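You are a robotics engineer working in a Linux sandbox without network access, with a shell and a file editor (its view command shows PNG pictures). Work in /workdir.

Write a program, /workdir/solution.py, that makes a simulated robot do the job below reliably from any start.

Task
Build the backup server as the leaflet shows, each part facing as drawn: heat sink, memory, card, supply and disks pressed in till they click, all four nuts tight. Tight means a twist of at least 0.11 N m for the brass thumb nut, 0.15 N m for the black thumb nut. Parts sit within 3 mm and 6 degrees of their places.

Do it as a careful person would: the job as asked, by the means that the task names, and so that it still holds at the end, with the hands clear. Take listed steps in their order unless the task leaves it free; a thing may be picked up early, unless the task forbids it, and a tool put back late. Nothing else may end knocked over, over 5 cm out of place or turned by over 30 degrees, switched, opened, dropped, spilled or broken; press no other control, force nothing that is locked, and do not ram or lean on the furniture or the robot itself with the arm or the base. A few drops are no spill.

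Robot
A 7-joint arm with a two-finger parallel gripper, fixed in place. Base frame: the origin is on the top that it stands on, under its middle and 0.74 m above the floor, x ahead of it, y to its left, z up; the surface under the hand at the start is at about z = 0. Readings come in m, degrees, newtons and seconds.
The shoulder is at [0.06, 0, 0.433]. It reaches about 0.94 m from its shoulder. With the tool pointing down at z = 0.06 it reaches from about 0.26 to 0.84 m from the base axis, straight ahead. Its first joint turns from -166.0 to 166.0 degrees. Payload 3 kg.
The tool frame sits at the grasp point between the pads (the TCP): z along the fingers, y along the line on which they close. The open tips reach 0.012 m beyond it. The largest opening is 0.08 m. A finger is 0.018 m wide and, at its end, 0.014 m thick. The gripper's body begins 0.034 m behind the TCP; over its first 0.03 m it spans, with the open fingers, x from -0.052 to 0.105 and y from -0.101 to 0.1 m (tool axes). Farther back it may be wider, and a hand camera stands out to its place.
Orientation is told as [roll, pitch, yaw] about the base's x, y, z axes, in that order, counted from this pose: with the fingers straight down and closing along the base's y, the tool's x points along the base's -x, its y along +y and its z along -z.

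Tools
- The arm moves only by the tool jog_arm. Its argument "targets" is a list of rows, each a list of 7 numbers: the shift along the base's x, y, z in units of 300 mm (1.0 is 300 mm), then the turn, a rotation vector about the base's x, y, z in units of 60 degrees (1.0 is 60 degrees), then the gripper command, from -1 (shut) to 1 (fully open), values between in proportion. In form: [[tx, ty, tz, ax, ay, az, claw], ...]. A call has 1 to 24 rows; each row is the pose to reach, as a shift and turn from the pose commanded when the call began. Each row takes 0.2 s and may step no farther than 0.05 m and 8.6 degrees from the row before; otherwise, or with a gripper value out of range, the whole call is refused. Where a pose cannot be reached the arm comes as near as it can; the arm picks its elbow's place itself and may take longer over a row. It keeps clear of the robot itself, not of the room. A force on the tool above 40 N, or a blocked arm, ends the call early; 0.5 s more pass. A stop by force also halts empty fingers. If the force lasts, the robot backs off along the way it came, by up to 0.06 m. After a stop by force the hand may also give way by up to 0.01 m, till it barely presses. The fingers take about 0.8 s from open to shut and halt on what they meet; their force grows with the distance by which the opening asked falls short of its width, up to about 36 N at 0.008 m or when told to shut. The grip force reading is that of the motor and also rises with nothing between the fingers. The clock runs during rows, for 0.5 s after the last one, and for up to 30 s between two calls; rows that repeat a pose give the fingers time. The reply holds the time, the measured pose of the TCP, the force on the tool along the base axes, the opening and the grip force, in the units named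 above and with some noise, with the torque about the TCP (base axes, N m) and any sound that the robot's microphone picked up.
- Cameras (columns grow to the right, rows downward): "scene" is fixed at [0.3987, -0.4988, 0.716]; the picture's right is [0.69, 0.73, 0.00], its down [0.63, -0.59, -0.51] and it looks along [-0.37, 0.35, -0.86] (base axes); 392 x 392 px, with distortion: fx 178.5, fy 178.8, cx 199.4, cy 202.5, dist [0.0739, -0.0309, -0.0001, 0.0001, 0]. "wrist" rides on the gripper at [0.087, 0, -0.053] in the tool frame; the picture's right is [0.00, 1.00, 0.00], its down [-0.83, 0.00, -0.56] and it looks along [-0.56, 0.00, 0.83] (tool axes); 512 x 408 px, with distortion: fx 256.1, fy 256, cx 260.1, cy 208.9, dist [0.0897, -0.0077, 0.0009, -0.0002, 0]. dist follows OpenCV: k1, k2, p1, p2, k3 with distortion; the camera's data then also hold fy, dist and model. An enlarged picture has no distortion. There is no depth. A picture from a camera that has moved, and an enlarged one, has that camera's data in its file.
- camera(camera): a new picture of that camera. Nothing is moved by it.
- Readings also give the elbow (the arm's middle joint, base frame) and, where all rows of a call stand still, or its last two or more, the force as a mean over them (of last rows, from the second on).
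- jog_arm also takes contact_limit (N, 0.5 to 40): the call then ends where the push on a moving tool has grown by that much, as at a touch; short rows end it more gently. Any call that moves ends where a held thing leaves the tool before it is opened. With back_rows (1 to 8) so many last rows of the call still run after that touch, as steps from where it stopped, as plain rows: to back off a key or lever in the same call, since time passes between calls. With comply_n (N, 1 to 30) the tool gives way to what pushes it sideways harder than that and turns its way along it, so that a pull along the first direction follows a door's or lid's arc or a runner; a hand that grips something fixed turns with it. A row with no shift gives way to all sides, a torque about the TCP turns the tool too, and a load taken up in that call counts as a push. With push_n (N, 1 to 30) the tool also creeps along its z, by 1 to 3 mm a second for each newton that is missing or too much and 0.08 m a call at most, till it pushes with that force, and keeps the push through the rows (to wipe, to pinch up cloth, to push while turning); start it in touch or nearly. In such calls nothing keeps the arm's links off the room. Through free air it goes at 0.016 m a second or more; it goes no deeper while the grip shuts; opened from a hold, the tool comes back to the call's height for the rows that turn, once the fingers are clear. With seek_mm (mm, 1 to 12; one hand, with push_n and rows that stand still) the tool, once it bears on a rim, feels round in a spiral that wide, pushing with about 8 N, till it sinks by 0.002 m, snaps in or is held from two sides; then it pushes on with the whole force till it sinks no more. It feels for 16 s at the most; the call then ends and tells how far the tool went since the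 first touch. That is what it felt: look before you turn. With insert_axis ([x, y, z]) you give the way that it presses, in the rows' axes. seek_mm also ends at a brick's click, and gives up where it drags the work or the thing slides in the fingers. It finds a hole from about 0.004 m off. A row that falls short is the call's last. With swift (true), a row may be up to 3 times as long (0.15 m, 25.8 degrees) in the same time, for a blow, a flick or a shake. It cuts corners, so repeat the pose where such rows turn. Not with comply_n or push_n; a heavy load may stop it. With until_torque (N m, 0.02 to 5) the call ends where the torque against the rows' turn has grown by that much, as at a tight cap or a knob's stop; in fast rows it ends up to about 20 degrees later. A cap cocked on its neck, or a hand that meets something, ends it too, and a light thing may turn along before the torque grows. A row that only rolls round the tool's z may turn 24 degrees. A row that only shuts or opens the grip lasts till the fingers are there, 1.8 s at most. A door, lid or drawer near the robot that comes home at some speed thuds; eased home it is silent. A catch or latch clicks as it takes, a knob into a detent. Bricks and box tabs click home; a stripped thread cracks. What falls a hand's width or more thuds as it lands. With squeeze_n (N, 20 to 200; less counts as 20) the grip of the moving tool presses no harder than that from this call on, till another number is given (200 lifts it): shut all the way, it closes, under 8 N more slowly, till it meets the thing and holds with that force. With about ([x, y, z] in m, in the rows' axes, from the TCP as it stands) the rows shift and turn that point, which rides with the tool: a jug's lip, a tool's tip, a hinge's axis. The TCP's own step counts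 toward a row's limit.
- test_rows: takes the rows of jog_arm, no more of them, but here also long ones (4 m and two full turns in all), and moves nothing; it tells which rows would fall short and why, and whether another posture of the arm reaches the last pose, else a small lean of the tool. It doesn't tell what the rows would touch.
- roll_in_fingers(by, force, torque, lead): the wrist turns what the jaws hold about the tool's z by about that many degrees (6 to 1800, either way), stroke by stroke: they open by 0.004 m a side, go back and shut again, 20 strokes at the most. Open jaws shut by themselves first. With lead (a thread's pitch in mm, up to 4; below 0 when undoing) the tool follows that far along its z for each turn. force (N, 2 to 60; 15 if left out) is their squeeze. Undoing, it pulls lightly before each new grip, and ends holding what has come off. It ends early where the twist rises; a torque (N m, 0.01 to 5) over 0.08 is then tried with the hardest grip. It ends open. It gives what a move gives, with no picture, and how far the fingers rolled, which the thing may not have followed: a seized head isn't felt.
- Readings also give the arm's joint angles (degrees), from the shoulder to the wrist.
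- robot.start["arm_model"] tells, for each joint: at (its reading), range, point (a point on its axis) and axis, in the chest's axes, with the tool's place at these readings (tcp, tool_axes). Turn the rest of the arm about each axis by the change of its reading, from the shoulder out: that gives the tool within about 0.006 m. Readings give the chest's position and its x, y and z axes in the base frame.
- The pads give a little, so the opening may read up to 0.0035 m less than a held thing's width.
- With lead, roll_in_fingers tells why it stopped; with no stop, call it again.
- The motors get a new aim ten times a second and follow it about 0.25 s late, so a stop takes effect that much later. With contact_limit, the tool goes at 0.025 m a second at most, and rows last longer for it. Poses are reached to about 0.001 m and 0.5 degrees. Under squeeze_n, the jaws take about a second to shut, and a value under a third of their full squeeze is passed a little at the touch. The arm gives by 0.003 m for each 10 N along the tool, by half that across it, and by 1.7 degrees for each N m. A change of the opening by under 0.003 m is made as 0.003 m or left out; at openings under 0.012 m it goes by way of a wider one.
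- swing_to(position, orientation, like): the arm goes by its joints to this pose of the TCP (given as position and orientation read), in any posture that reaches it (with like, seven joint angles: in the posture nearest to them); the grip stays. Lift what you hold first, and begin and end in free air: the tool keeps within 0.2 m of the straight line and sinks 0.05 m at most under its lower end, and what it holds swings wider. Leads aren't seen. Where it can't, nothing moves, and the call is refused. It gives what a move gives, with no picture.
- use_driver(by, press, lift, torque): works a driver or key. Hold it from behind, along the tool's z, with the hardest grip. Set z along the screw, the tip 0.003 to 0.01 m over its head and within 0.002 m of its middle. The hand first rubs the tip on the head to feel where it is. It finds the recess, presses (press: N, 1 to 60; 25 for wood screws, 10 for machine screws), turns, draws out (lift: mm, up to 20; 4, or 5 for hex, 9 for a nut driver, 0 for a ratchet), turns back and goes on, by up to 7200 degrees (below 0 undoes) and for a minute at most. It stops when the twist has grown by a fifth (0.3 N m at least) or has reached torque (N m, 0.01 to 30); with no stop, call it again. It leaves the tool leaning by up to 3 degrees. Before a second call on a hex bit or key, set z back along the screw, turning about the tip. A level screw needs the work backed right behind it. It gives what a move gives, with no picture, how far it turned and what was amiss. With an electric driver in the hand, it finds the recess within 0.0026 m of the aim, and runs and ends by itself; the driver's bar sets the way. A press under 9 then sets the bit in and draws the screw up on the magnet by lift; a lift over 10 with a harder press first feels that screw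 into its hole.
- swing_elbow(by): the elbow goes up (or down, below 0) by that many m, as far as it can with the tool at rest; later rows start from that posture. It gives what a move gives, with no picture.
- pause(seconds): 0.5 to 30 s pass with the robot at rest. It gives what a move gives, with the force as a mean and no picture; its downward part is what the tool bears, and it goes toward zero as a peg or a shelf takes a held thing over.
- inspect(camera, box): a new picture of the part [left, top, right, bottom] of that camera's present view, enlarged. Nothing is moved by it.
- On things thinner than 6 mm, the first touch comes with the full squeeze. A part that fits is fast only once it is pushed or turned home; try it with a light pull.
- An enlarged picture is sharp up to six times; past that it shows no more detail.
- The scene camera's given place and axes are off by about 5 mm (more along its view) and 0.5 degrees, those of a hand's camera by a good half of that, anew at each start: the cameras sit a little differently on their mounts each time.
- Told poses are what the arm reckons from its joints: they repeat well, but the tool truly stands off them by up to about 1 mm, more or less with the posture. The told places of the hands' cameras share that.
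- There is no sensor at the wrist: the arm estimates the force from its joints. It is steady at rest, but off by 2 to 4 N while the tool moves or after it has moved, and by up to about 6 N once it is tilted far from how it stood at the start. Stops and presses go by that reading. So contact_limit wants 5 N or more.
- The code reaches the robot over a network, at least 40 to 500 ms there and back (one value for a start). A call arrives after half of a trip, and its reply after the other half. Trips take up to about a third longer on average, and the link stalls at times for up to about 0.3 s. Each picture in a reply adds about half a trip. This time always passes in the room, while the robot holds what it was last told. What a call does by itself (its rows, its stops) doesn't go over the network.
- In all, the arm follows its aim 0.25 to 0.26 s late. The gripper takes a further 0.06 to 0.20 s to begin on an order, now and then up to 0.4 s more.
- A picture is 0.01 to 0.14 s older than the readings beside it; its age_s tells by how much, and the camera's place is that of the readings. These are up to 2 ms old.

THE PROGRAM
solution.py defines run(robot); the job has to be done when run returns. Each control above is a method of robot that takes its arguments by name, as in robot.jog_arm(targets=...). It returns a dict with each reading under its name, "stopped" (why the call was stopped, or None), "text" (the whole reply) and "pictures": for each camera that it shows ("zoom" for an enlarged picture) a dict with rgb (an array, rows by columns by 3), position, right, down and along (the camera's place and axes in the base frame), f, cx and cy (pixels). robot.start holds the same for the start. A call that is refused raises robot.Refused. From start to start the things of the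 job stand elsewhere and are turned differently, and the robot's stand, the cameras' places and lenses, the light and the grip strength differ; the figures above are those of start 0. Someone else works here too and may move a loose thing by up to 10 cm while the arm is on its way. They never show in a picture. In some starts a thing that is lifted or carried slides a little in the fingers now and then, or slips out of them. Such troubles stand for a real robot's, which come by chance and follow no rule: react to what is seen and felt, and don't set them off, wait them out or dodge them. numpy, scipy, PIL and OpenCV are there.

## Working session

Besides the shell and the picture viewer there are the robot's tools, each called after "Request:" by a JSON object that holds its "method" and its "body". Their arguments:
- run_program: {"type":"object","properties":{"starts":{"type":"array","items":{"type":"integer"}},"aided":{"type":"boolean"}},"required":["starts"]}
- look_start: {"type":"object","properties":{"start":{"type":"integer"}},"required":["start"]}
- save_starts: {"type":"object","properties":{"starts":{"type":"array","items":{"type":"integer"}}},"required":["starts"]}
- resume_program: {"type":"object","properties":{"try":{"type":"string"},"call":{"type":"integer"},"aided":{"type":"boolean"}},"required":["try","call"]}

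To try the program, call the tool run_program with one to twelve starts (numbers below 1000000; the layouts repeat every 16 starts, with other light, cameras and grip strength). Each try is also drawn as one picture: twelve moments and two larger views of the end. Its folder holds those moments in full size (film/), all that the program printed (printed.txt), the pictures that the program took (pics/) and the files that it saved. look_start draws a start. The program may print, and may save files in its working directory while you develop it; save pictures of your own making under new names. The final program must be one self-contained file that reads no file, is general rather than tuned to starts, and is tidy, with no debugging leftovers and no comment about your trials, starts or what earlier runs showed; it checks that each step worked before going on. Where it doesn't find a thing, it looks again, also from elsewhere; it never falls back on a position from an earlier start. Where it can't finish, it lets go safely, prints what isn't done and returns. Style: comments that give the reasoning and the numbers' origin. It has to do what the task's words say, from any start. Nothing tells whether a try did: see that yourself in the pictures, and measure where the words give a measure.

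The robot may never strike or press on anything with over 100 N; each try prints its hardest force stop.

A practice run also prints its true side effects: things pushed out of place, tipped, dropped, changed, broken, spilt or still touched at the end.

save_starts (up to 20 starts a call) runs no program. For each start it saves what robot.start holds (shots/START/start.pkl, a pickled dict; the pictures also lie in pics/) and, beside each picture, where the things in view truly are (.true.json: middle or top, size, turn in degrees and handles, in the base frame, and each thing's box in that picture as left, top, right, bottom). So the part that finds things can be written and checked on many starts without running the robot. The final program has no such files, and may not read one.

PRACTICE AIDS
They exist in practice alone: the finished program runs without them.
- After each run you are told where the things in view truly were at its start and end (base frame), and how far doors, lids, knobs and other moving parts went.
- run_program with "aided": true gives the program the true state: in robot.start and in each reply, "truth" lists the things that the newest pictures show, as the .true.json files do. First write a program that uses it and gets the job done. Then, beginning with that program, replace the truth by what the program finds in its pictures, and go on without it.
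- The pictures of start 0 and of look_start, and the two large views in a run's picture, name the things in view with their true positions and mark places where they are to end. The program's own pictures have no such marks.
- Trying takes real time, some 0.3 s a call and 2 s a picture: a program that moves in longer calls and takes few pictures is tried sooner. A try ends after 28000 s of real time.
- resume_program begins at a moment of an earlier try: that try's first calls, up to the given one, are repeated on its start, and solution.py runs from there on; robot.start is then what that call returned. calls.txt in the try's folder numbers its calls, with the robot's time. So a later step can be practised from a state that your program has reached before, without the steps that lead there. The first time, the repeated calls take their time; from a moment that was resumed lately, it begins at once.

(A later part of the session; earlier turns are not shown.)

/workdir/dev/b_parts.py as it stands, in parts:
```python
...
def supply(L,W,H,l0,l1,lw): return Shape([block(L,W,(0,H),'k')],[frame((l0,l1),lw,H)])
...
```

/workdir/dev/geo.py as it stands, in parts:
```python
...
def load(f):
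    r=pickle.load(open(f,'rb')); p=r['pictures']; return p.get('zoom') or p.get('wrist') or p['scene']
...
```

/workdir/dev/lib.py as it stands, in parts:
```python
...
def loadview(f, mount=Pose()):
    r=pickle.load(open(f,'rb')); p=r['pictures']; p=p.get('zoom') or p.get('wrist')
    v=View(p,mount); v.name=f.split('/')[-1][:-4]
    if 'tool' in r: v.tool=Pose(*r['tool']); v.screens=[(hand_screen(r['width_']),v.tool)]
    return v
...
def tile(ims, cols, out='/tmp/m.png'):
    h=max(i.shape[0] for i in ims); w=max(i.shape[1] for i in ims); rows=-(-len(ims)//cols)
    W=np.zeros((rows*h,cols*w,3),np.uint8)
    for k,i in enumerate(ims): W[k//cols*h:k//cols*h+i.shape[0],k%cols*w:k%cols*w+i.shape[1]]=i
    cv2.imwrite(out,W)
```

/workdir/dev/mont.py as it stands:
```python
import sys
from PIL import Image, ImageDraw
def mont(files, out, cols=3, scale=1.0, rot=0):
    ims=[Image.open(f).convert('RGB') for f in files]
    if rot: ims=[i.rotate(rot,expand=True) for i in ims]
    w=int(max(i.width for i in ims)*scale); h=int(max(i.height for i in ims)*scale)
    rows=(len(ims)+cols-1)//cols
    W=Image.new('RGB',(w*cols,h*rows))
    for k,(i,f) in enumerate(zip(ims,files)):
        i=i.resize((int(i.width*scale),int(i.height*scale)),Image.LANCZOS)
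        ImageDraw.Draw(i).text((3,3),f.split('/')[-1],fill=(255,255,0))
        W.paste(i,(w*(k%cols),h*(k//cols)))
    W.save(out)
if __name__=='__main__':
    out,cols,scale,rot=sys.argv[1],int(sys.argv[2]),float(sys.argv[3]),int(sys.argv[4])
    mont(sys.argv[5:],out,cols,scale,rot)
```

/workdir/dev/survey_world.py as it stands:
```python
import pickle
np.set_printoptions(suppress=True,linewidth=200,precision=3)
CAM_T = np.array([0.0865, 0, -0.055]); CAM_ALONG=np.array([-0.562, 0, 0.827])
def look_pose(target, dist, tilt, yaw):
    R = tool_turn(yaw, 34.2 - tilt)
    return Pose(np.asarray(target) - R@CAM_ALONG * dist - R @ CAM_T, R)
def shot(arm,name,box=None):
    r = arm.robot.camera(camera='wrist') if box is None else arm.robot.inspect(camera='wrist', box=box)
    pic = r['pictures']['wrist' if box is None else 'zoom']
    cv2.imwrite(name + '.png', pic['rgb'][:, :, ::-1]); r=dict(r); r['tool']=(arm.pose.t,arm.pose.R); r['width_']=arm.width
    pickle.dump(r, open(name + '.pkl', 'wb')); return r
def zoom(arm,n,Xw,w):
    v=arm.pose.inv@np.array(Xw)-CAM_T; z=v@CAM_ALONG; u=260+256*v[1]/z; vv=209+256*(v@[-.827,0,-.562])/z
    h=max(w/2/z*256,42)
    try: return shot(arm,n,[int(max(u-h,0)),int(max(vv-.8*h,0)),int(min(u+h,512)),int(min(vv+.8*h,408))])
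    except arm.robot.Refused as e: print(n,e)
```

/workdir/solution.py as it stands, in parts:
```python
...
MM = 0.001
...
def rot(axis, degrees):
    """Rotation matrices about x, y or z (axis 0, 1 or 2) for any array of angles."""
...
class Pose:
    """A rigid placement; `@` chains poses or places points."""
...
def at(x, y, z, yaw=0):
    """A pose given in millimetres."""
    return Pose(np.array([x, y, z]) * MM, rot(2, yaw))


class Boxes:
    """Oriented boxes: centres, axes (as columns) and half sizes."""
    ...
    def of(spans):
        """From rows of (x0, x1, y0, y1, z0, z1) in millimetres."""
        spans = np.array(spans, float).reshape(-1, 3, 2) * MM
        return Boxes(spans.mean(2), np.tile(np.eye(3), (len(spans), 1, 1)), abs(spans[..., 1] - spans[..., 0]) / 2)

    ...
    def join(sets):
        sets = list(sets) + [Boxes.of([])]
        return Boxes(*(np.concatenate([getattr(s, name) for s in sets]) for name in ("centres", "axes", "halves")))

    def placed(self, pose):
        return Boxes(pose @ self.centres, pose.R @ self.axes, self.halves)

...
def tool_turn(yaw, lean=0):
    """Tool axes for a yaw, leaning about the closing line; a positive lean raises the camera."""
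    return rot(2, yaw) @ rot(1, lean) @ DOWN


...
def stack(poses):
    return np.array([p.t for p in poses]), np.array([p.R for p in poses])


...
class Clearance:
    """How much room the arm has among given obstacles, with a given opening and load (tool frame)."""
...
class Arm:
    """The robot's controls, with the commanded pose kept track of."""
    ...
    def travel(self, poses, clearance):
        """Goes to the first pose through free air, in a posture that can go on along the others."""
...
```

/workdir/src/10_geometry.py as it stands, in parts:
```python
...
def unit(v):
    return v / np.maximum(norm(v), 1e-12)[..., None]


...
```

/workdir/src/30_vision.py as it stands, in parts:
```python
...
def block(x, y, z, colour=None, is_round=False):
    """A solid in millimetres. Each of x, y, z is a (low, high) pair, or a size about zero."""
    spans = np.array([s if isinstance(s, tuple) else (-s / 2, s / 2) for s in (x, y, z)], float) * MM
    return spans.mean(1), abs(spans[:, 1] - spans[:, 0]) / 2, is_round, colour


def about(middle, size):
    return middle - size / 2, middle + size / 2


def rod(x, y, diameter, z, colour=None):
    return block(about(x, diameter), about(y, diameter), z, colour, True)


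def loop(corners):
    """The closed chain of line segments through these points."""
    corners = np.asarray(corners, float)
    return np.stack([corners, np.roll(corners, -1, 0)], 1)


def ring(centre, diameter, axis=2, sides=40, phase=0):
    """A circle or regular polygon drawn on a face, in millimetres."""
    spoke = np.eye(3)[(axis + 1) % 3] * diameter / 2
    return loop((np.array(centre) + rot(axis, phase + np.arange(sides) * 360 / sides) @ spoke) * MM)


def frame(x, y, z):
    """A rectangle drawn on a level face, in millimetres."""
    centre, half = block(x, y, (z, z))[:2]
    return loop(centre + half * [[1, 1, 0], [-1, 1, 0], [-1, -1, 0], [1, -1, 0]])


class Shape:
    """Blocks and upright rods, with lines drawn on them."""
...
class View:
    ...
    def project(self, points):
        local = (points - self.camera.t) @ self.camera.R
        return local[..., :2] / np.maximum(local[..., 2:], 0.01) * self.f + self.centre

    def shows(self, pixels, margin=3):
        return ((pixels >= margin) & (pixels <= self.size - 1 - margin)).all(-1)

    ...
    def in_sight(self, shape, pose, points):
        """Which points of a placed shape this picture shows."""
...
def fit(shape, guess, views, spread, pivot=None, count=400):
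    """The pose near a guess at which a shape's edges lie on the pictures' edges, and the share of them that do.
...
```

View /tmp/m.png

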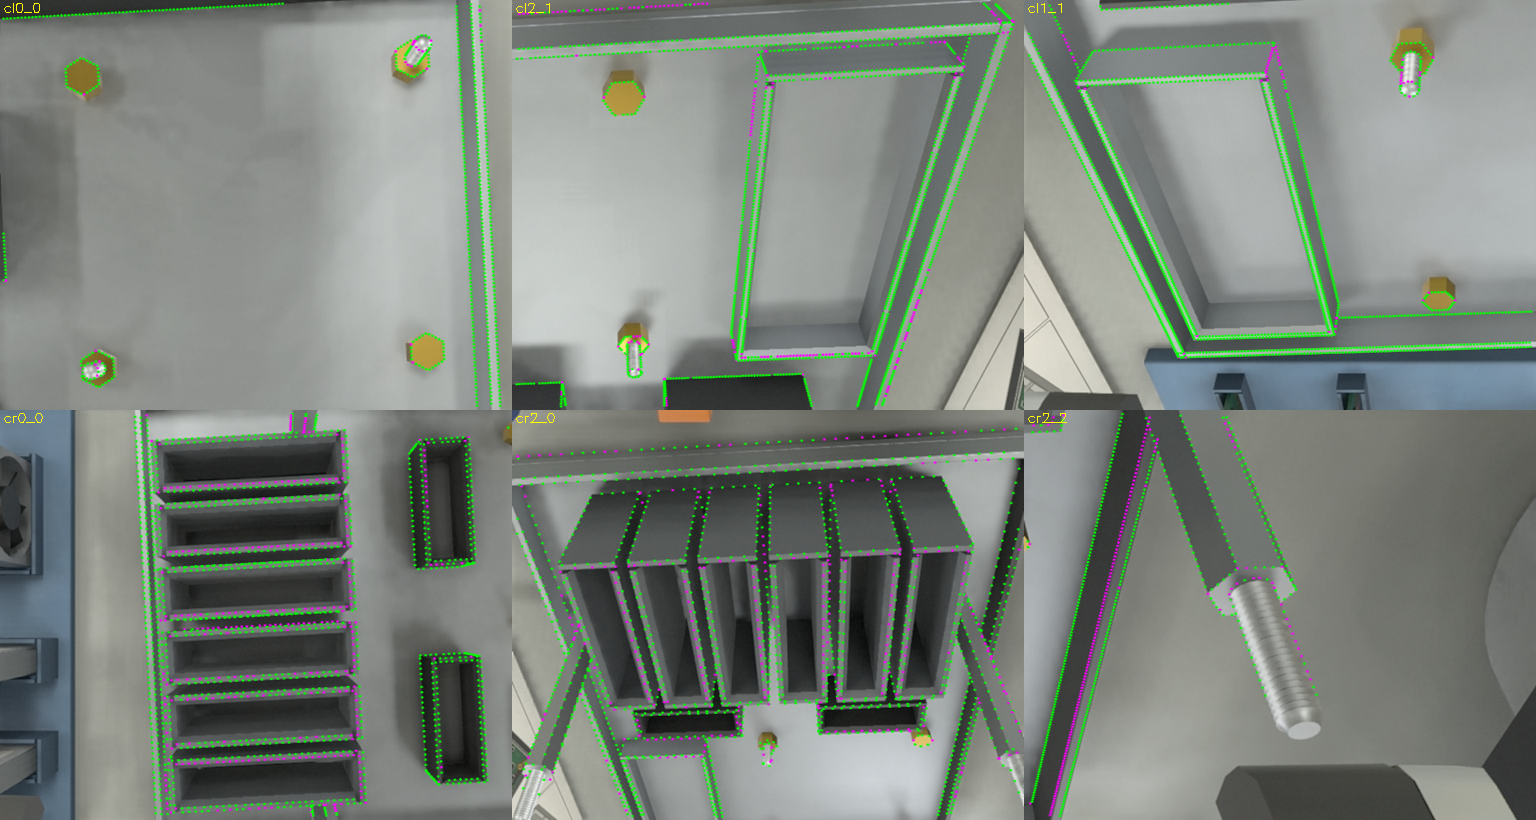

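```bash
cd /workdir
cat > src/40_parts.py <<'E'
# ---------------------------------------------------------------------------------------------------------------------
# The kit. Sizes are measured from close pictures, to about 0.1 mm. Each part's origin is the middle of its underside,
# and its axes are those of the chassis when it faces as the leaflet draws it: x towards the disks, y to the supply.
# ---------------------------------------------------------------------------------------------------------------------

FLOOR, STANDOFF, BOARD_TOP, SHOULDER_OF_POST = 8, 15, 3, 108.7
BOARD_PLACE = (-82, -35)
HOLES = ((-53, -50), (53, 44))  # in the board; the studs stand under them
STUD_TOP, POST_TOP = 30, 131
SOCKET, CHIPSET, CARD_SLOT, MEMORY_SLOTS = (32, -30), (-17, -9), (-52, -4), ((-16, 28), (-16, 51))
SUPPLY_PLACE, FAN_PLACES, POSTS = (-85, 73), ((12, -50), (12, 50)), ((76, -90), (76, 90))
BAYS = [(100, 26 * (i - 2.5)) for i in range(6)]
DISK_ORDER = ("blue", "orange", "blue", "blue", "orange", "blue")
SIDES = (1, -1)


def pockets(places, length, width, z, colour):
    """Solids and lines of pockets. Their rims are flat for 1.65 mm and then slope inwards, to lead a part in."""
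    return ([block(about(x, length), about(y, width), z, colour) for x, y in places],
            [frame(about(x, length - 3.3), about(y, width - 3.3), z[1]) for x, y in places])


def assembled(*groups):
    return Shape(*([item for group in groups for item in group[i]] for i in range(2)))


def chassis_shape():
    x, y = (-155, 155), (-110.6, 108)
    walls = [block(span, y, (0, 22), "steel") for span in ((-155, -152.3), (152.3, 155))]
    walls += [block(x, span, (0, 22), "steel") for span in ((-110.6, -107.9), (105.3, 108))]
    solids, lines = walls + [block(x, y, (0, FLOOR))], [frame((-152.3, 152.3), (-107.9, 105.3), FLOOR)]
    for hole in itertools.product(*zip(*HOLES)):
        place = np.add(BOARD_PLACE, hole)
        solids.append(rod(*place, 11.2, (FLOOR, STANDOFF), "brass"))
        if hole in HOLES:
            solids.append(rod(*place, 4.9, (STANDOFF, STUD_TOP - 1.6), "steel"))
    for place in POSTS:
        solids += [rod(*place, 10.4, (FLOOR, SHOULDER_OF_POST)),
                   rod(*place, 6, (SHOULDER_OF_POST, POST_TOP - 1.7), "steel")]
        top = ring((*place, SHOULDER_OF_POST), 12.1, sides=6, phase=30)
        lines += [top, np.stack([top[:, 0], top[:, 0] * [1, 1, 0] + FLOOR * MM * Z], 1)]
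    return assembled((solids, lines), pockets([SUPPLY_PLACE], 117.3, 51.3, (FLOOR, 22), "steel"),
                     pockets(FAN_PLACES, 22.2, 57.2, (FLOOR, 32), "black"),
                     pockets(BAYS, 79, 21.1, (FLOOR, 63), "dark"))


def board_shape():
    x, y = SOCKET
    solids = [block(130, 125, (0, BOARD_TOP), "green"),
              block(about(CHIPSET[0], 22), about(CHIPSET[1], 22), (BOARD_TOP, 23), "black"),
              block(about(x, 13.6), about(y, 13.6), (BOARD_TOP, 3.2), "dark"),
              block(about(x, 35.4), about(y, 35.4), (BOARD_TOP, 3.1), "brass")]
    for a in SIDES:
        solids += [block(about(x + a * 19.8, 1.8), about(y, 41.4), (BOARD_TOP, 6), "pale"),
                   block(about(x, 41.4), about(y + a * 19.8, 1.8), (BOARD_TOP, 6), "pale")]
        for b in SIDES:  # the corner brackets that take the heat sink
            solids += [block(about(x + a * 25.8, 1.6), about(y + b * 21.1, 11), (BOARD_TOP, 15), "black"),
                       block(about(x + a * 21.1, 11), about(y + b * 25.8, 1.6), (BOARD_TOP, 15), "black")]
    return assembled((solids, [ring((*hole, BOARD_TOP), 6.8) for hole in HOLES]),
                     pockets([CARD_SLOT], 10.55, 51.25, (BOARD_TOP, 10), "pale"),
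                     pockets(MEMORY_SLOTS, 75.2, 10.55, (BOARD_TOP, 10), "blue"))


def disk_shape(colour):
    label = [loop(np.array([[-29.5, y, 13.3], [29.5, y, 13.3], [29.5, y, 86.7], [-29.5, y, 86.7]]) * MM)
             for y in (-5.9, 5.9)]
    return Shape([block(69.7, 11.8, (0, 94.8), "steel"), block(69.7, 11.8, (94.8, 100), colour),
                  block((3.2, 32.6), 9.6, (100, 119.6), colour)], label)


def nut_shape(head, neck, neck_height, bore, colour):
    top = neck_height + 10
    return Shape([rod(0, 0, head, (neck_height, top), colour), rod(0, 0, neck, (0, neck_height), colour)],
                 [ring((0, 0, z), bore) for z in (0, top)])


class Kind:
    """A sort of part: its looks, its bulk, the turn after which it is the same again, and how many the kit has."""

    def __init__(self, name, shape, hull, period, count=1):
        self.name, self.shape, self.hull, self.period, self.count = name, shape, Boxes.of(hull), period, count


def span(place, length, width, low, high):
    return *about(place[0], length), *about(place[1], width), low, high


MIDDLE = (0, 0)
CHASSIS = Kind("chassis", chassis_shape(),
               [(-155, 155, -111, 108, 0, FLOOR), (-155, -152, -111, 108, 0, 22), (152, 155, -111, 108, 0, 22),
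                (-155, 155, -111, -108, 0, 22), (-155, 155, 105, 108, 0, 22), (60.5, 139.5, -76, 76, 0, 63),
                span(SUPPLY_PLACE, 117, 51, 0, 22)] + [span(p, 22, 57, 0, 32) for p in FAN_PLACES]
               + [span(p, 11, 11, 0, SHOULDER_OF_POST) for p in POSTS] + [span(p, 6, 6, 0, POST_TOP) for p in POSTS]
               + [span(np.add(BOARD_PLACE, h), 5, 5, 0, STUD_TOP) for h in HOLES], 360)
BOARD = Kind("mainboard", board_shape(),
             [span(MIDDLE, 130, 125, 0, BOARD_TOP), span(CHIPSET, 22, 22, 0, 23), span(CARD_SLOT, 10.5, 51, 0, 10),
              span(SOCKET, 41, 41, 0, 6)] + [span(p, 75, 10.5, 0, 10) for p in MEMORY_SLOTS]
             + [span(np.add(SOCKET, (a * 21, b * 21)), 11, 11, 0, 15) for a in SIDES for b in SIDES], 360)
BRASS_NUT = Kind("brass thumb nut", nut_shape(19, 12.8, 12.1, 5.5, "brass"), [span(MIDDLE, 17, 17, 0, 22)], 0, 2)
PROCESSOR = Kind("processor", Shape([block(33.8, 33.8, (0, 1.5), "green"), block(32.3, 32.3, (1.5, 6), "pale")]),
                 [span(MIDDLE, 34, 34, 0, 6)], 90)
HEAT_SINK = Kind("heat sink", Shape([block(45.8, 45.7, (0, 5.5), "copper")]
                                    + [block(46, about(4.04 * (i - 5.5), 1.75), (5.5, 32), "copper") for i in range(12)]),
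                 [span(MIDDLE, 46, 46, 0, 32)], 180)
MEMORY = Kind("memory module", Shape([block(68, 1.6, (0, 30), "green")]
                                     + [block(about(16 * (i - 1.5), 12), 3.7, (11, 27.1), "black") for i in range(4)]),
              [span(MIDDLE, 68, 3.7, 0, 30)], 180, 2)
CARD = Kind("card", Shape([block(1.65, 44, (0, 46.1), "red"), block(13.8, (-21.8, -3.1), (28.3, 43.9), "steel"),
                           block(3.7, (0, 16.1), (14.2, 31.1), "black")]),
            [span(MIDDLE, 3.7, 44, 0, 46), (-7, 7, -22, -3, 28, 44)], 360)
SUPPLY = Kind("power supply", Shape([block(109.2, 43.3, (0, 39.8), "black"),
                                     block((-49.7, 5.7), 32.2, (39.8, 39.9), "yellow")]),
              [span(MIDDLE, 110, 44, 0, 40)], 360)
FAN = Kind("fan", Shape([block(15.1, 50, (0, 50.1), "grey")], [ring((x, 0, 25.1), 45.8, 0) for x in (-7.5, 7.5)]),
           [span(MIDDLE, 15, 50, 0, 50)], 180, 2)
DISKS = {colour: Kind(colour + " disk", disk_shape(colour), [span(MIDDLE, 70, 12, 0, 100), (3, 33, -5, 5, 100, 120)],
                      360, DISK_ORDER.count(colour)) for colour in ("orange", "blue")}
BAR = Kind("clamp bar", Shape([block(16, 202.2, (0, 9.6), "yellow")], [ring((0, y, 9.6), 7.7) for y in (-90, 90)]),
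           [span(MIDDLE, 16, 202, 0, 10)], 180)
BLACK_NUT = Kind("black thumb nut", nut_shape(24, 13.6, 8.1, 6.5, "black"), [span(MIDDLE, 22, 22, 0, 18)], 0, 2)
# Large things come first, so that small ones are not mistaken for details of them.
KINDS = [CHASSIS, BOARD, SUPPLY, BAR, *DISKS.values(), HEAT_SINK, CARD, MEMORY, FAN, PROCESSOR, BRASS_NUT, BLACK_NUT]


E
cat > dev/mk.sh <<'E'
#!/bin/bash
# usage: mk.sh extra files... ; builds a development solution.py from src/[1-4]* plus the given files
cd /workdir; cat src/[1-4]*.py "$@" > solution.py; python3 -c "import solution" && echo built
E
chmod +x dev/mk.sh
cat > dev/p_survey.py <<'E'
def run(robot):
    import time
    arm=Arm(robot)
    obs=Boxes.join([Boxes.of([(-1000,1000,-1000,1000,-100,140)])]+[Boxes.of([(520,1000,-200,200,0,260)]).placed(at(0,0,0,a)) for a in (-70,-35,0,35)])
    cl=Clearance(obs,0.08)
    azs=[-80,-40,0,40,80]
    if arm.pose.t[1]>0: azs=azs[::-1]
    for az in azs:
        P=look_pose(rot(2,az)@[.37,0,0],.38,0,az)
        try: arm.travel([P],cl)
        except Trouble as e: print(az,e); continue
        shot(arm,f's{az}_w',[0,0,512,408])
        for j,(u,v) in enumerate(((0,0),(256,0),(0,204),(256,204))): shot(arm,f's{az}_{j}',[u,v,u+256,v+204])
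    for yaw in (-70,45,160):
        P=Pose([.33,-.02,.24],tool_turn(yaw))
        try: arm.travel([P],cl)
        except Trouble as e: print(yaw,e); continue
        shot(arm,f'c{yaw}_w',[0,0,512,408]); print(arm.q)
    print(arm.reply.get('time_s'))
E
dev/mk.sh dev/survey_world.py dev/p_survey.py
```

```text
built
```

Request:
{"method": "run_program", "body": {"starts": [7,8,9,13]}}

```text
start 7: the program ran to its end; ended at 40 s after 42 calls; force stops 0; side effects: none; picture: runs/014_start7/film.png
truly, at the start (base frame, m): server chassis middle [0.276, 0.013, 0.065], turned -91.0 degrees; mainboard middle [0.315, 0.385, 0.02], turned -90.0 degrees; processor middle [0.16, 0.415, 0.019], turned -90.0 degrees; cooling fan middle [0.225, -0.205, 0.033], turned -90.0 degrees; cooling fan middle [0.263, -0.351, 0.033], turned 13.0 degrees; clamp bar middle [0.275, -0.418, 0.013], turned -90.0 degrees; brass thumb nut middle [0.089, 0.408, 0.012], turned -67.0 degrees; brass thumb nut middle [0.155, 0.23, 0.019], turned -90.0 degrees; heat sink middle [0.16, 0.345, 0.024], turned -90.0 degrees; memory module middle [0.36, 0.245, 0.023], turned -90.0 degrees; memory module middle [0.31, 0.245, 0.023], turned -90.0 degrees; network card middle [0.245, 0.245, 0.031], turned -90.0 degrees; power supply middle [0.06, -0.343, 0.026], turned -12.0 degrees; hard disk middle [0.341, -0.225, 0.068], turned -90.0 degrees; hard disk middle [0.295, -0.225, 0.068], turned -90.0 degrees; hard disk middle [0.387, -0.225, 0.068], turned -90.0 degrees
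truly, at the end (base frame, m): server chassis middle [0.276, 0.013, 0.065], turned -91.0 degrees; mainboard middle [0.315, 0.385, 0.02], turned -90.0 degrees; processor middle [0.16, 0.415, 0.019], turned -90.0 degrees; cooling fan middle [0.225, -0.205, 0.033], turned -90.0 degrees; cooling fan middle [0.263, -0.351, 0.033], turned 13.0 degrees; clamp bar middle [0.275, -0.418, 0.013], turned -90.0 degrees; brass thumb nut middle [0.089, 0.408, 0.012], turned -67.0 degrees; brass thumb nut middle [0.155, 0.23, 0.019], turned -90.0 degrees; heat sink middle [0.16, 0.345, 0.024], turned -90.0 degrees; memory module middle [0.36, 0.245, 0.023], turned -90.0 degrees; memory module middle [0.31, 0.245, 0.023], turned -90.0 degrees; network card middle [0.245, 0.245, 0.031], turned -90.0 degrees; power supply middle [0.06, -0.343, 0.026], turned -12.0 degrees; hard disk middle [0.341, -0.225, 0.068], turned -90.0 degrees; hard disk middle [0.295, -0.225, 0.068], turned -90.0 degrees; hard disk middle [0.387, -0.225, 0.068], turned -90.0 degrees
[  63.9   10.1  -74.3  148.6 -160.5  -30.3 -137.3]
[  71.1   17.3  -85.6  150.5 -146.5  -32.9   91.7]
[  65.9   10.8  -76.6  148.9 -159.1  -30.2   -8.6]
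39.9

start 8: the program ran to its end; ended at 42 s after 41 calls; force stops 0; side effects: none; picture: runs/014_start8/film.png
truly, at the start (base frame, m): server chassis middle [0.349, -0.105, 0.065], turned -135.0 degrees; mainboard middle [0.636, 0.12, 0.02], turned -135.0 degrees; processor middle [0.548, 0.251, 0.019], turned -135.0 degrees; cooling fan middle [0.156, -0.233, 0.033], turned -135.0 degrees; cooling fan middle [0.072, -0.33, 0.033], turned -170.0 degrees; clamp bar middle [0.04, -0.419, 0.013], turned -135.0 degrees; heat sink middle [0.498, 0.202, 0.024], turned -135.0 degrees; memory module middle [0.569, -0.01, 0.023], turned -135.0 degrees; memory module middle [0.534, 0.025, 0.023], turned -135.0 degrees; network card middle [0.488, 0.071, 0.031], turned -135.0 degrees; power supply middle [0.063, -0.202, 0.028], turned -135.0 degrees; hard disk middle [0.224, -0.329, 0.068], turned -135.0 degrees; hard disk middle [0.191, -0.297, 0.068], turned -135.0 degrees; hard disk middle [0.256, -0.362, 0.068], turned -135.0 degrees; hard disk middle [0.182, -0.436, 0.068], turned -135.0 degrees; hard disk middle [0.149, -0.404, 0.068], turned -135.0 degrees
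truly, at the end (base frame, m): server chassis middle [0.349, -0.105, 0.065], turned -135.0 degrees; mainboard middle [0.636, 0.12, 0.02], turned -135.0 degrees; processor middle [0.548, 0.251, 0.019], turned -135.0 degrees; cooling fan middle [0.156, -0.233, 0.033], turned -135.0 degrees; cooling fan middle [0.072, -0.33, 0.033], turned -170.0 degrees; clamp bar middle [0.04, -0.419, 0.013], turned -135.0 degrees; brass thumb nut middle [0.359, 0.237, 0.009], turned 113.0 degrees; brass thumb nut middle [0.336, 0.205, 0.009], turned 5.0 degrees; heat sink middle [0.498, 0.202, 0.024], turned -135.0 degrees; memory module middle [0.569, -0.01, 0.023], turned -135.0 degrees; memory module middle [0.534, 0.025, 0.023], turned -135.0 degrees; network card middle [0.488, 0.071, 0.031], turned -135.0 degrees; power supply middle [0.063, -0.202, 0.028], turned -135.0 degrees; hard disk middle [0.224, -0.329, 0.068], turned -135.0 degrees; hard disk middle [0.191, -0.297, 0.068], turned -135.0 degrees; hard disk middle [0.256, -0.362, 0.068], turned -135.0 degrees
[  63.2    9.8  -73.7  148.7 -160.7  -30.  -136.9]
[  71.5   17.7  -86.2  150.7 -146.   -33.    91.3]
[  65.7   10.6  -76.6  148.8 -159.3  -30.2   -8.7]
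41.5

start 9: the program ran to its end; ended at 56 s after 43 calls; force stops 0; side effects: none; picture: runs/014_start9/film.png
truly, at the start (base frame, m): server chassis middle [0.263, -0.053, 0.065], turned -89.0 degrees; mainboard middle [0.315, 0.335, 0.02], turned -90.0 degrees; cooling fan middle [0.236, -0.391, 0.033], turned -137.0 degrees; cooling fan middle [0.225, -0.31, 0.033], turned -90.0 degrees; clamp bar middle [0.275, -0.468, 0.013], turned -90.0 degrees; brass thumb nut middle [0.052, 0.321, 0.009], turned -16.0 degrees; memory module middle [0.36, 0.195, 0.023], turned -90.0 degrees; memory module middle [0.31, 0.195, 0.023], turned -90.0 degrees; network card middle [0.245, 0.195, 0.031], turned -90.0 degrees; power supply middle [0.137, -0.298, 0.028], turned -90.0 degrees; hard disk middle [0.341, -0.275, 0.068], turned -90.0 degrees; hard disk middle [0.295, -0.275, 0.068], turned -90.0 degrees; hard disk middle [0.387, -0.275, 0.068], turned -90.0 degrees; hard disk middle [0.387, -0.38, 0.068], turned -90.0 degrees; hard disk middle [0.341, -0.38, 0.068], turned -90.0 degrees; hard disk middle [0.295, -0.38, 0.068], turned -90.0 degrees
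truly, at the end (base frame, m): server chassis middle [0.263, -0.053, 0.065], turned -89.0 degrees; mainboard middle [0.315, 0.335, 0.02], turned -90.0 degrees; processor middle [0.16, 0.365, 0.019], turned -90.0 degrees; cooling fan middle [0.236, -0.391, 0.033], turned -137.0 degrees; cooling fan middle [0.225, -0.31, 0.033], turned -90.0 degrees; clamp bar middle [0.275, -0.468, 0.013], turned -90.0 degrees; brass thumb nut middle [0.155, 0.23, 0.019], turned -90.0 degrees; brass thumb nut middle [0.052, 0.321, 0.009], turned -16.0 degrees; heat sink middle [0.16, 0.295, 0.024], turned -90.0 degrees; memory module middle [0.36, 0.195, 0.023], turned -90.0 degrees; memory module middle [0.31, 0.195, 0.023], turned -90.0 degrees; network card middle [0.245, 0.195, 0.031], turned -90.0 degrees; power supply middle [0.137, -0.298, 0.028], turned -90.0 degrees; hard disk middle [0.341, -0.275, 0.068], turned -90.0 degrees; hard disk middle [0.295, -0.275, 0.068], turned -90.0 degrees; hard disk middle [0.387, -0.275, 0.068], turned -90.0 degrees
[  62.9    9.8  -73.1  148.5 -161.2  -30.2 -136.4]
[  71.9   17.2  -85.9  150.4 -147.4  -32.5   93. ]
[  64.5   10.6  -75.   148.7 -159.8  -30.2   -8. ]
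55.0

start 13: the program ran to its end; ended at 36 s after 41 calls; force stops 0; side effects: none; picture: runs/014_start13/film.png
truly, at the start (base frame, m): server chassis middle [0.271, -0.001, 0.065], turned -87.0 degrees; mainboard middle [0.315, 0.391, 0.02], turned -91.0 degrees; processor middle [0.16, 0.425, 0.019], turned -91.0 degrees; cooling fan middle [0.225, -0.205, 0.033], turned -90.0 degrees; cooling fan middle [0.263, -0.312, 0.033], turned 177.0 degrees; clamp bar middle [0.275, -0.418, 0.013], turned -90.0 degrees; brass thumb nut middle [0.04, 0.312, 0.009], turned -70.0 degrees; brass thumb nut middle [0.151, 0.241, 0.019], turned -91.0 degrees; heat sink middle [0.159, 0.355, 0.024], turned -91.0 degrees; memory module middle [0.356, 0.25, 0.023], turned -91.0 degrees; memory module middle [0.306, 0.252, 0.023], turned -91.0 degrees; network card middle [0.241, 0.253, 0.031], turned -91.0 degrees; power supply middle [0.137, -0.248, 0.028], turned -90.0 degrees; hard disk middle [0.341, -0.225, 0.068], turned -90.0 degrees; hard disk middle [0.295, -0.225, 0.068], turned -90.0 degrees; hard disk middle [0.387, -0.225, 0.068], turned -90.0 degrees
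truly, at the end (base frame, m): server chassis middle [0.271, -0.001, 0.065], turned -87.0 degrees; mainboard middle [0.315, 0.391, 0.02], turned -91.0 degrees; processor middle [0.16, 0.425, 0.019], turned -91.0 degrees; cooling fan middle [0.225, -0.205, 0.033], turned -90.0 degrees; cooling fan middle [0.263, -0.312, 0.033], turned 177.0 degrees; brass thumb nut middle [0.04, 0.312, 0.009], turned -70.0 degrees; brass thumb nut middle [0.151, 0.241, 0.019], turned -91.0 degrees; heat sink middle [0.159, 0.355, 0.024], turned -91.0 degrees; memory module middle [0.356, 0.25, 0.023], turned -91.0 degrees; memory module middle [0.306, 0.252, 0.023], turned -91.0 degrees; network card middle [0.241, 0.253, 0.031], turned -91.0 degrees; power supply middle [0.137, -0.248, 0.028], turned -90.0 degrees; hard disk middle [0.341, -0.225, 0.068], turned -90.0 degrees; hard disk middle [0.295, -0.225, 0.068], turned -90.0 degrees; hard disk middle [0.387, -0.225, 0.068], turned -90.0 degrees; hard disk middle [0.387, -0.33, 0.068], turned -90.0 degrees
[  63.7   10.1  -74.5  148.6 -160.2  -30.3 -138. ]
[  71.    17.7  -85.6  150.5 -146.   -33.    91.2]
[  64.7   10.6  -75.6  148.8 -159.1  -30.3   -9. ]
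36.1
```

```bash
cd /workdir; R=runs/014_start; python3 dev/mont.py /tmp/m.png 3 1 0 ${R}7/s-80_w.png ${R}7/s-40_w.png ${R}7/s80_w.png ${R}9/s0_w.png ${R}8/s0_w.png ${R}8/s40_w.png; ls runs/014_start7 | head -50 | tr '\n' ' '
```

```text
c-70_w.pkl c-70_w.png c160_w.pkl c160_w.png c45_w.pkl c45_w.png calls.txt film film.png pics printed.txt s-40_0.pkl s-40_0.png s-40_1.pkl s-40_1.png s-40_2.pkl s-40_2.png s-40_3.pkl s-40_3.png s-40_w.pkl s-40_w.png s-80_0.pkl s-80_0.png s-80_1.pkl s-80_1.png s-80_2.pkl s-80_2.png s-80_3.pkl s-80_3.png s-80_w.pkl s-80_w.png s0_0.pkl s0_0.png s0_1.pkl s0_1.png s0_2.pkl s0_2.png s0_3.pkl s0_3.png s0_w.pkl s0_w.png s40_0.pkl s40_0.png s40_1.pkl s40_1.png s40_2.pkl s40_2.png s40_3.pkl s40_3.png s40_w.pkl 
```

View /tmp/m.png

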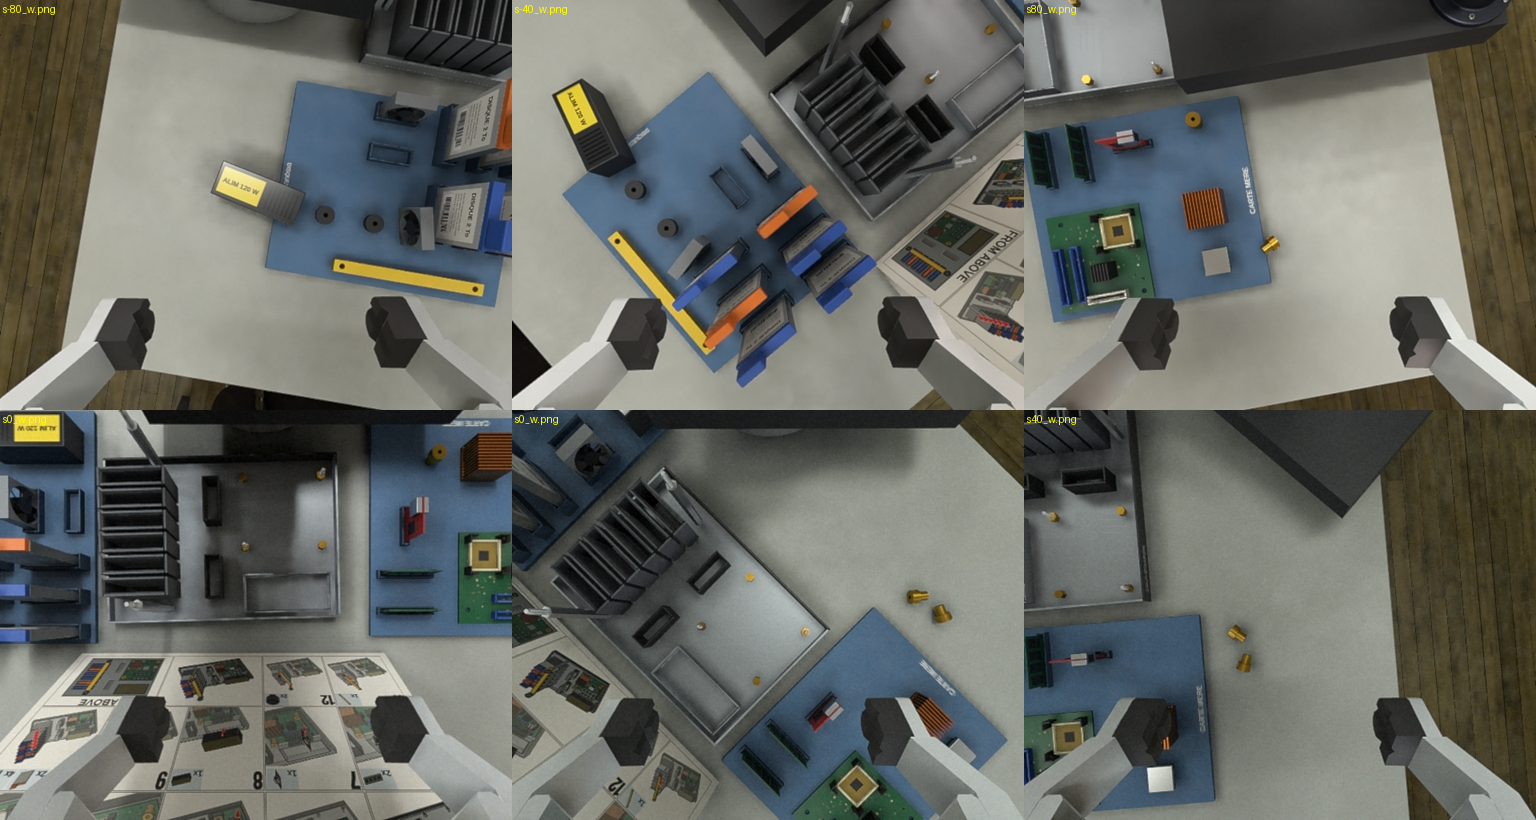

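```bash
cd /workdir/dev; cat >> lib.py <<'E'
import json
NAMES={'server chassis':CHASSIS,'mainboard':BOARD,'processor':PROCESSOR,'cooling fan':FAN,'clamp bar':BAR,'brass thumb nut':BRASS_NUT,'heat sink':HEAT_SINK,'memory module':MEMORY,'network card':CARD,'power supply':SUPPLY,'hard disk':DISKS['blue'],'black thumb nut':BLACK_NUT}
def truth(s):
    th={}
    for f in glob.glob(f'/workdir/shots/{s%16}/pics/*.true.json'):
        for t in json.load(open(f))['things']: th[(t['name'],tuple(t['centre']))]=t
    return list(th.values())
E
cat > colstat.py <<'E'
from lib import *
import collections
def faces(shape,n=1500):
    r=np.random.default_rng(0); P=[];C=[];T=[]
    for c,h,rd,col in zip(shape.centres,shape.halves,shape.is_round,shape.colours):
        if not col: continue
        for ax in range(3):
            for s in (1,-1):
                k=int(np.ceil(4*np.prod(h)/h[ax]/(2.5e-3)**2)); u=r.uniform(-.7,.7,(k,3)); u[:,ax]=s
                if rd and ax<2: u[:,:2]=unit(u[:,:2])
                P.append(c+u*h); C+=[col]*k; T+=[ax==2]*k
    return np.concatenate(P),np.array(C),np.array(T)
S=collections.defaultdict(list)
for s in (7,8,9,13):
    V=[loadview(f) for f in sorted(glob.glob(f'../runs/014_start{s}/s*_?.pkl')) if not f.endswith('w.pkl')]
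    px=np.concatenate([v.rgb[::6,::6].reshape(-1,3) for v in V]).astype(float); lum=px.mean(1); sat=px.std(1)/(lum+5)
    m=(lum>np.median(lum))&(sat<0.15); white=np.median(px[m],0); print(s,white,'faint %.4f'%np.median([v.faint for v in V]))
    for v in V: v.hsv=cv2.cvtColor(cv2.GaussianBlur(((v.rgb+4)/(white+4)).astype(np.float32),(0,0),.8),cv2.COLOR_RGB2HSV)
    items=[]
    for t in truth(s):
        if t['tilt']>3: continue
        k=NAMES[t['name']]; g=Pose([*t['centre'][:2],t['foot_top_z'][0]],rot(2,t['yaw'])); items.append((k,g))
    for k,g in items:
        vs=[v for v in V if v.shows(v.project(g@k.shape.middle),-30)]
        if not vs: continue
        P,C,T=faces(k.shape)
        for v in vs:
            old=v.screens; v.screens=old+[(a.shape,b) for a,b in items if a is not k or b is not g]
            p,sh=fit(k.shape,g,[v],(2,2,2,.3,.3,1))
            if sh>0.4:
                m=v.in_sight(k.shape,p,P); q=np.rint(v.project(p@P[m])).astype(int); h=v.hsv[q[:,1],q[:,0]]
                for c,tp in set(zip(C[m],T[m])):
                    a=h[(C[m]==c)&(T[m]==tp)]
                    if len(a)>4: S[(c,k.name,'top' if tp else 'side')].append(np.median(np.c_[(a[:,0]+30)%360-30,a[:,1:]],0))
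            v.screens=old
for key in sorted(S):
    a=np.array(S[key]); print('%-38s n=%2d'%(' '.join(key),len(a)),'H',np.percentile(a[:,0],[3,50,97]).round(0),'S',np.percentile(a[:,1],[3,50,97]).round(2),'V',np.percentile(a[:,2],[3,50,97]).round(2))
E
time python3 colstat.py
```

```text
7 [160. 159. 148.] faint 0.0080
8 [147. 151. 141.] faint 0.0133
9 [159. 160. 152.] faint 0.0121
13 [130. 120. 104.] faint 0.0094
black card side                        n=12 H [215. 224. 274.] S [0.08 0.19 0.32] V [0.16 0.26 0.47]
black chassis side                     n=15 H [ 52. 225. 266.] S [0.03 0.05 0.09] V [0.08 0.2  0.27]
black chassis top                      n=15 H [ 37. 222. 266.] S [0.02 0.06 0.09] V [0.07 0.26 0.42]
black mainboard side                   n= 9 H [128. 146. 178.] S [0.08 0.18 0.25] V [0.18 0.2  0.27]
black mainboard top                    n= 9 H [153. 215. 246.] S [0.04 0.05 0.08] V [0.21 0.31 0.95]
black memory module side               n=25 H [158. 211. 218.] S [0.21 0.28 0.35] V [0.13 0.21 0.39]
black memory module top                n=22 H [151. 166. 218.] S [0.18 0.29 0.41] V [0.15 0.28 0.53]
black power supply side                n= 8 H [214. 215. 217.] S [0.27 0.31 0.42] V [0.18 0.24 0.42]
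black power supply top                 n= 8 H [ 48.  51. 190.] S [0.28 0.68 0.88] V [0.61 1.1  1.35]
blue blue disk side                    n=40 H [ 17. 224. 227.] S [0.39 0.57 0.77] V [0.45 0.78 1.06]
blue blue disk top                     n=39 H [ 21. 223. 225.] S [0.39 0.65 0.8 ] V [0.8  1.08 1.44]
blue mainboard side                    n= 8 H [214. 219. 220.] S [0.57 0.66 0.73] V [0.37 0.49 0.76]
blue mainboard top                     n= 8 H [215. 222. 224.] S [0.58 0.62 0.68] V [0.47 0.55 0.61]
brass brass thumb nut side             n= 6 H [44. 52. 63.] S [0.27 0.3  0.53] V [0.3  0.37 0.7 ]
brass brass thumb nut top              n= 6 H [ 40.  41. 214.] S [0.33 0.74 0.95] V [0.67 0.83 1.75]
brass chassis side                     n=13 H [37. 39. 40.] S [0.25 0.39 0.44] V [0.42 0.53 0.92]
brass chassis top                      n=13 H [39. 40. 42.] S [0.66 0.7  0.74] V [0.38 0.68 1.31]
brass mainboard top                    n= 8 H [41. 42. 42.] S [0.47 0.52 0.56] V [0.81 0.85 0.97]
copper heat sink side                  n=10 H [ 18.  21. 294.] S [0.07 0.66 0.75] V [0.28 0.35 0.58]
copper heat sink top                   n= 9 H [16. 23. 24.] S [0.54 0.63 0.76] V [0.48 0.79 1.09]
dark chassis side                      n=12 H [217. 224. 228.] S [0.04 0.07 0.13] V [0.17 0.29 0.42]
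dark chassis top                       n=12 H [216. 220. 227.] S [0.05 0.08 0.13] V [0.08 0.16 0.19]
dark mainboard top                     n= 8 H [ 81. 260. 280.] S [0.02 0.03 0.04] V [0.32 0.39 0.44]
green mainboard side                   n= 9 H [171. 180. 189.] S [0.32 0.39 0.49] V [0.34 0.44 0.59]
green mainboard top                    n= 9 H [143. 144. 147.] S [0.27 0.39 0.47] V [0.44 0.54 0.68]
green memory module side               n=25 H [149. 170. 210.] S [0.21 0.36 0.56] V [0.12 0.23 0.46]
green memory module top                n=25 H [148. 160. 181.] S [0.23 0.33 0.4 ] V [0.16 0.49 0.64]
green processor side                   n= 4 H [187. 203. 206.] S [0.11 0.21 0.33] V [0.48 0.51 0.55]
grey fan side                          n=25 H [161. 218. 222.] S [0.07 0.17 0.26] V [0.11 0.23 0.72]
grey fan top                           n=24 H [222. 226. 232.] S [0.04 0.07 0.09] V [0.64 0.79 1.09]
pale mainboard side                    n= 9 H [44. 53. 93.] S [0.07 0.18 0.21] V [0.77 0.88 1.08]
pale mainboard top                     n= 9 H [44. 45. 86.] S [0.1  0.15 0.17] V [0.61 1.14 1.3 ]
pale processor side                    n= 5 H [ 35. 199. 235.] S [0.01 0.04 0.26] V [0.48 0.8  0.86]
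pale processor top                     n= 5 H [ -2.  19. 236.] S [0.02 0.03 0.05] V [0.78 0.79 1.37]
red card side                          n=12 H [-12.  -3.   1.] S [0.38 0.49 0.67] V [0.32 0.46 0.7 ]
red card top                           n=11 H [-10.  -1.   1.] S [0.19 0.46 0.56] V [0.73 0.91 1.15]
steel blue disk side                   n=45 H [ 11. 219. 248.] S [0.02 0.04 0.39] V [0.32 0.54 0.85]
steel card side                        n=11 H [215. 216. 224.] S [0.13 0.31 0.37] V [0.42 0.58 0.93]
steel card top                         n=11 H [ -2. 234. 255.] S [0.04 0.05 0.13] V [0.19 0.92 1.74]
steel chassis side                     n=15 H [183. 219. 224.] S [0.04 0.06 0.1 ] V [0.1  0.44 0.6 ]
steel chassis top                      n=15 H [106. 225. 234.] S [0.03 0.06 0.08] V [0.21 0.74 1.06]
yellow clamp bar side                  n= 8 H [47. 48. 48.] S [0.5  0.59 0.69] V [0.51 0.56 0.68]
yellow clamp bar top                   n= 8 H [46. 47. 48.] S [0.59 0.71 0.77] V [1.13 1.24 1.47]
yellow power supply top                n= 8 H [ 48.  50. 190.] S [0.36 0.72 0.91] V [0.66 1.24 1.64]
real	0m10.889s
user	0m18.878s
sys	0m0.264s
```

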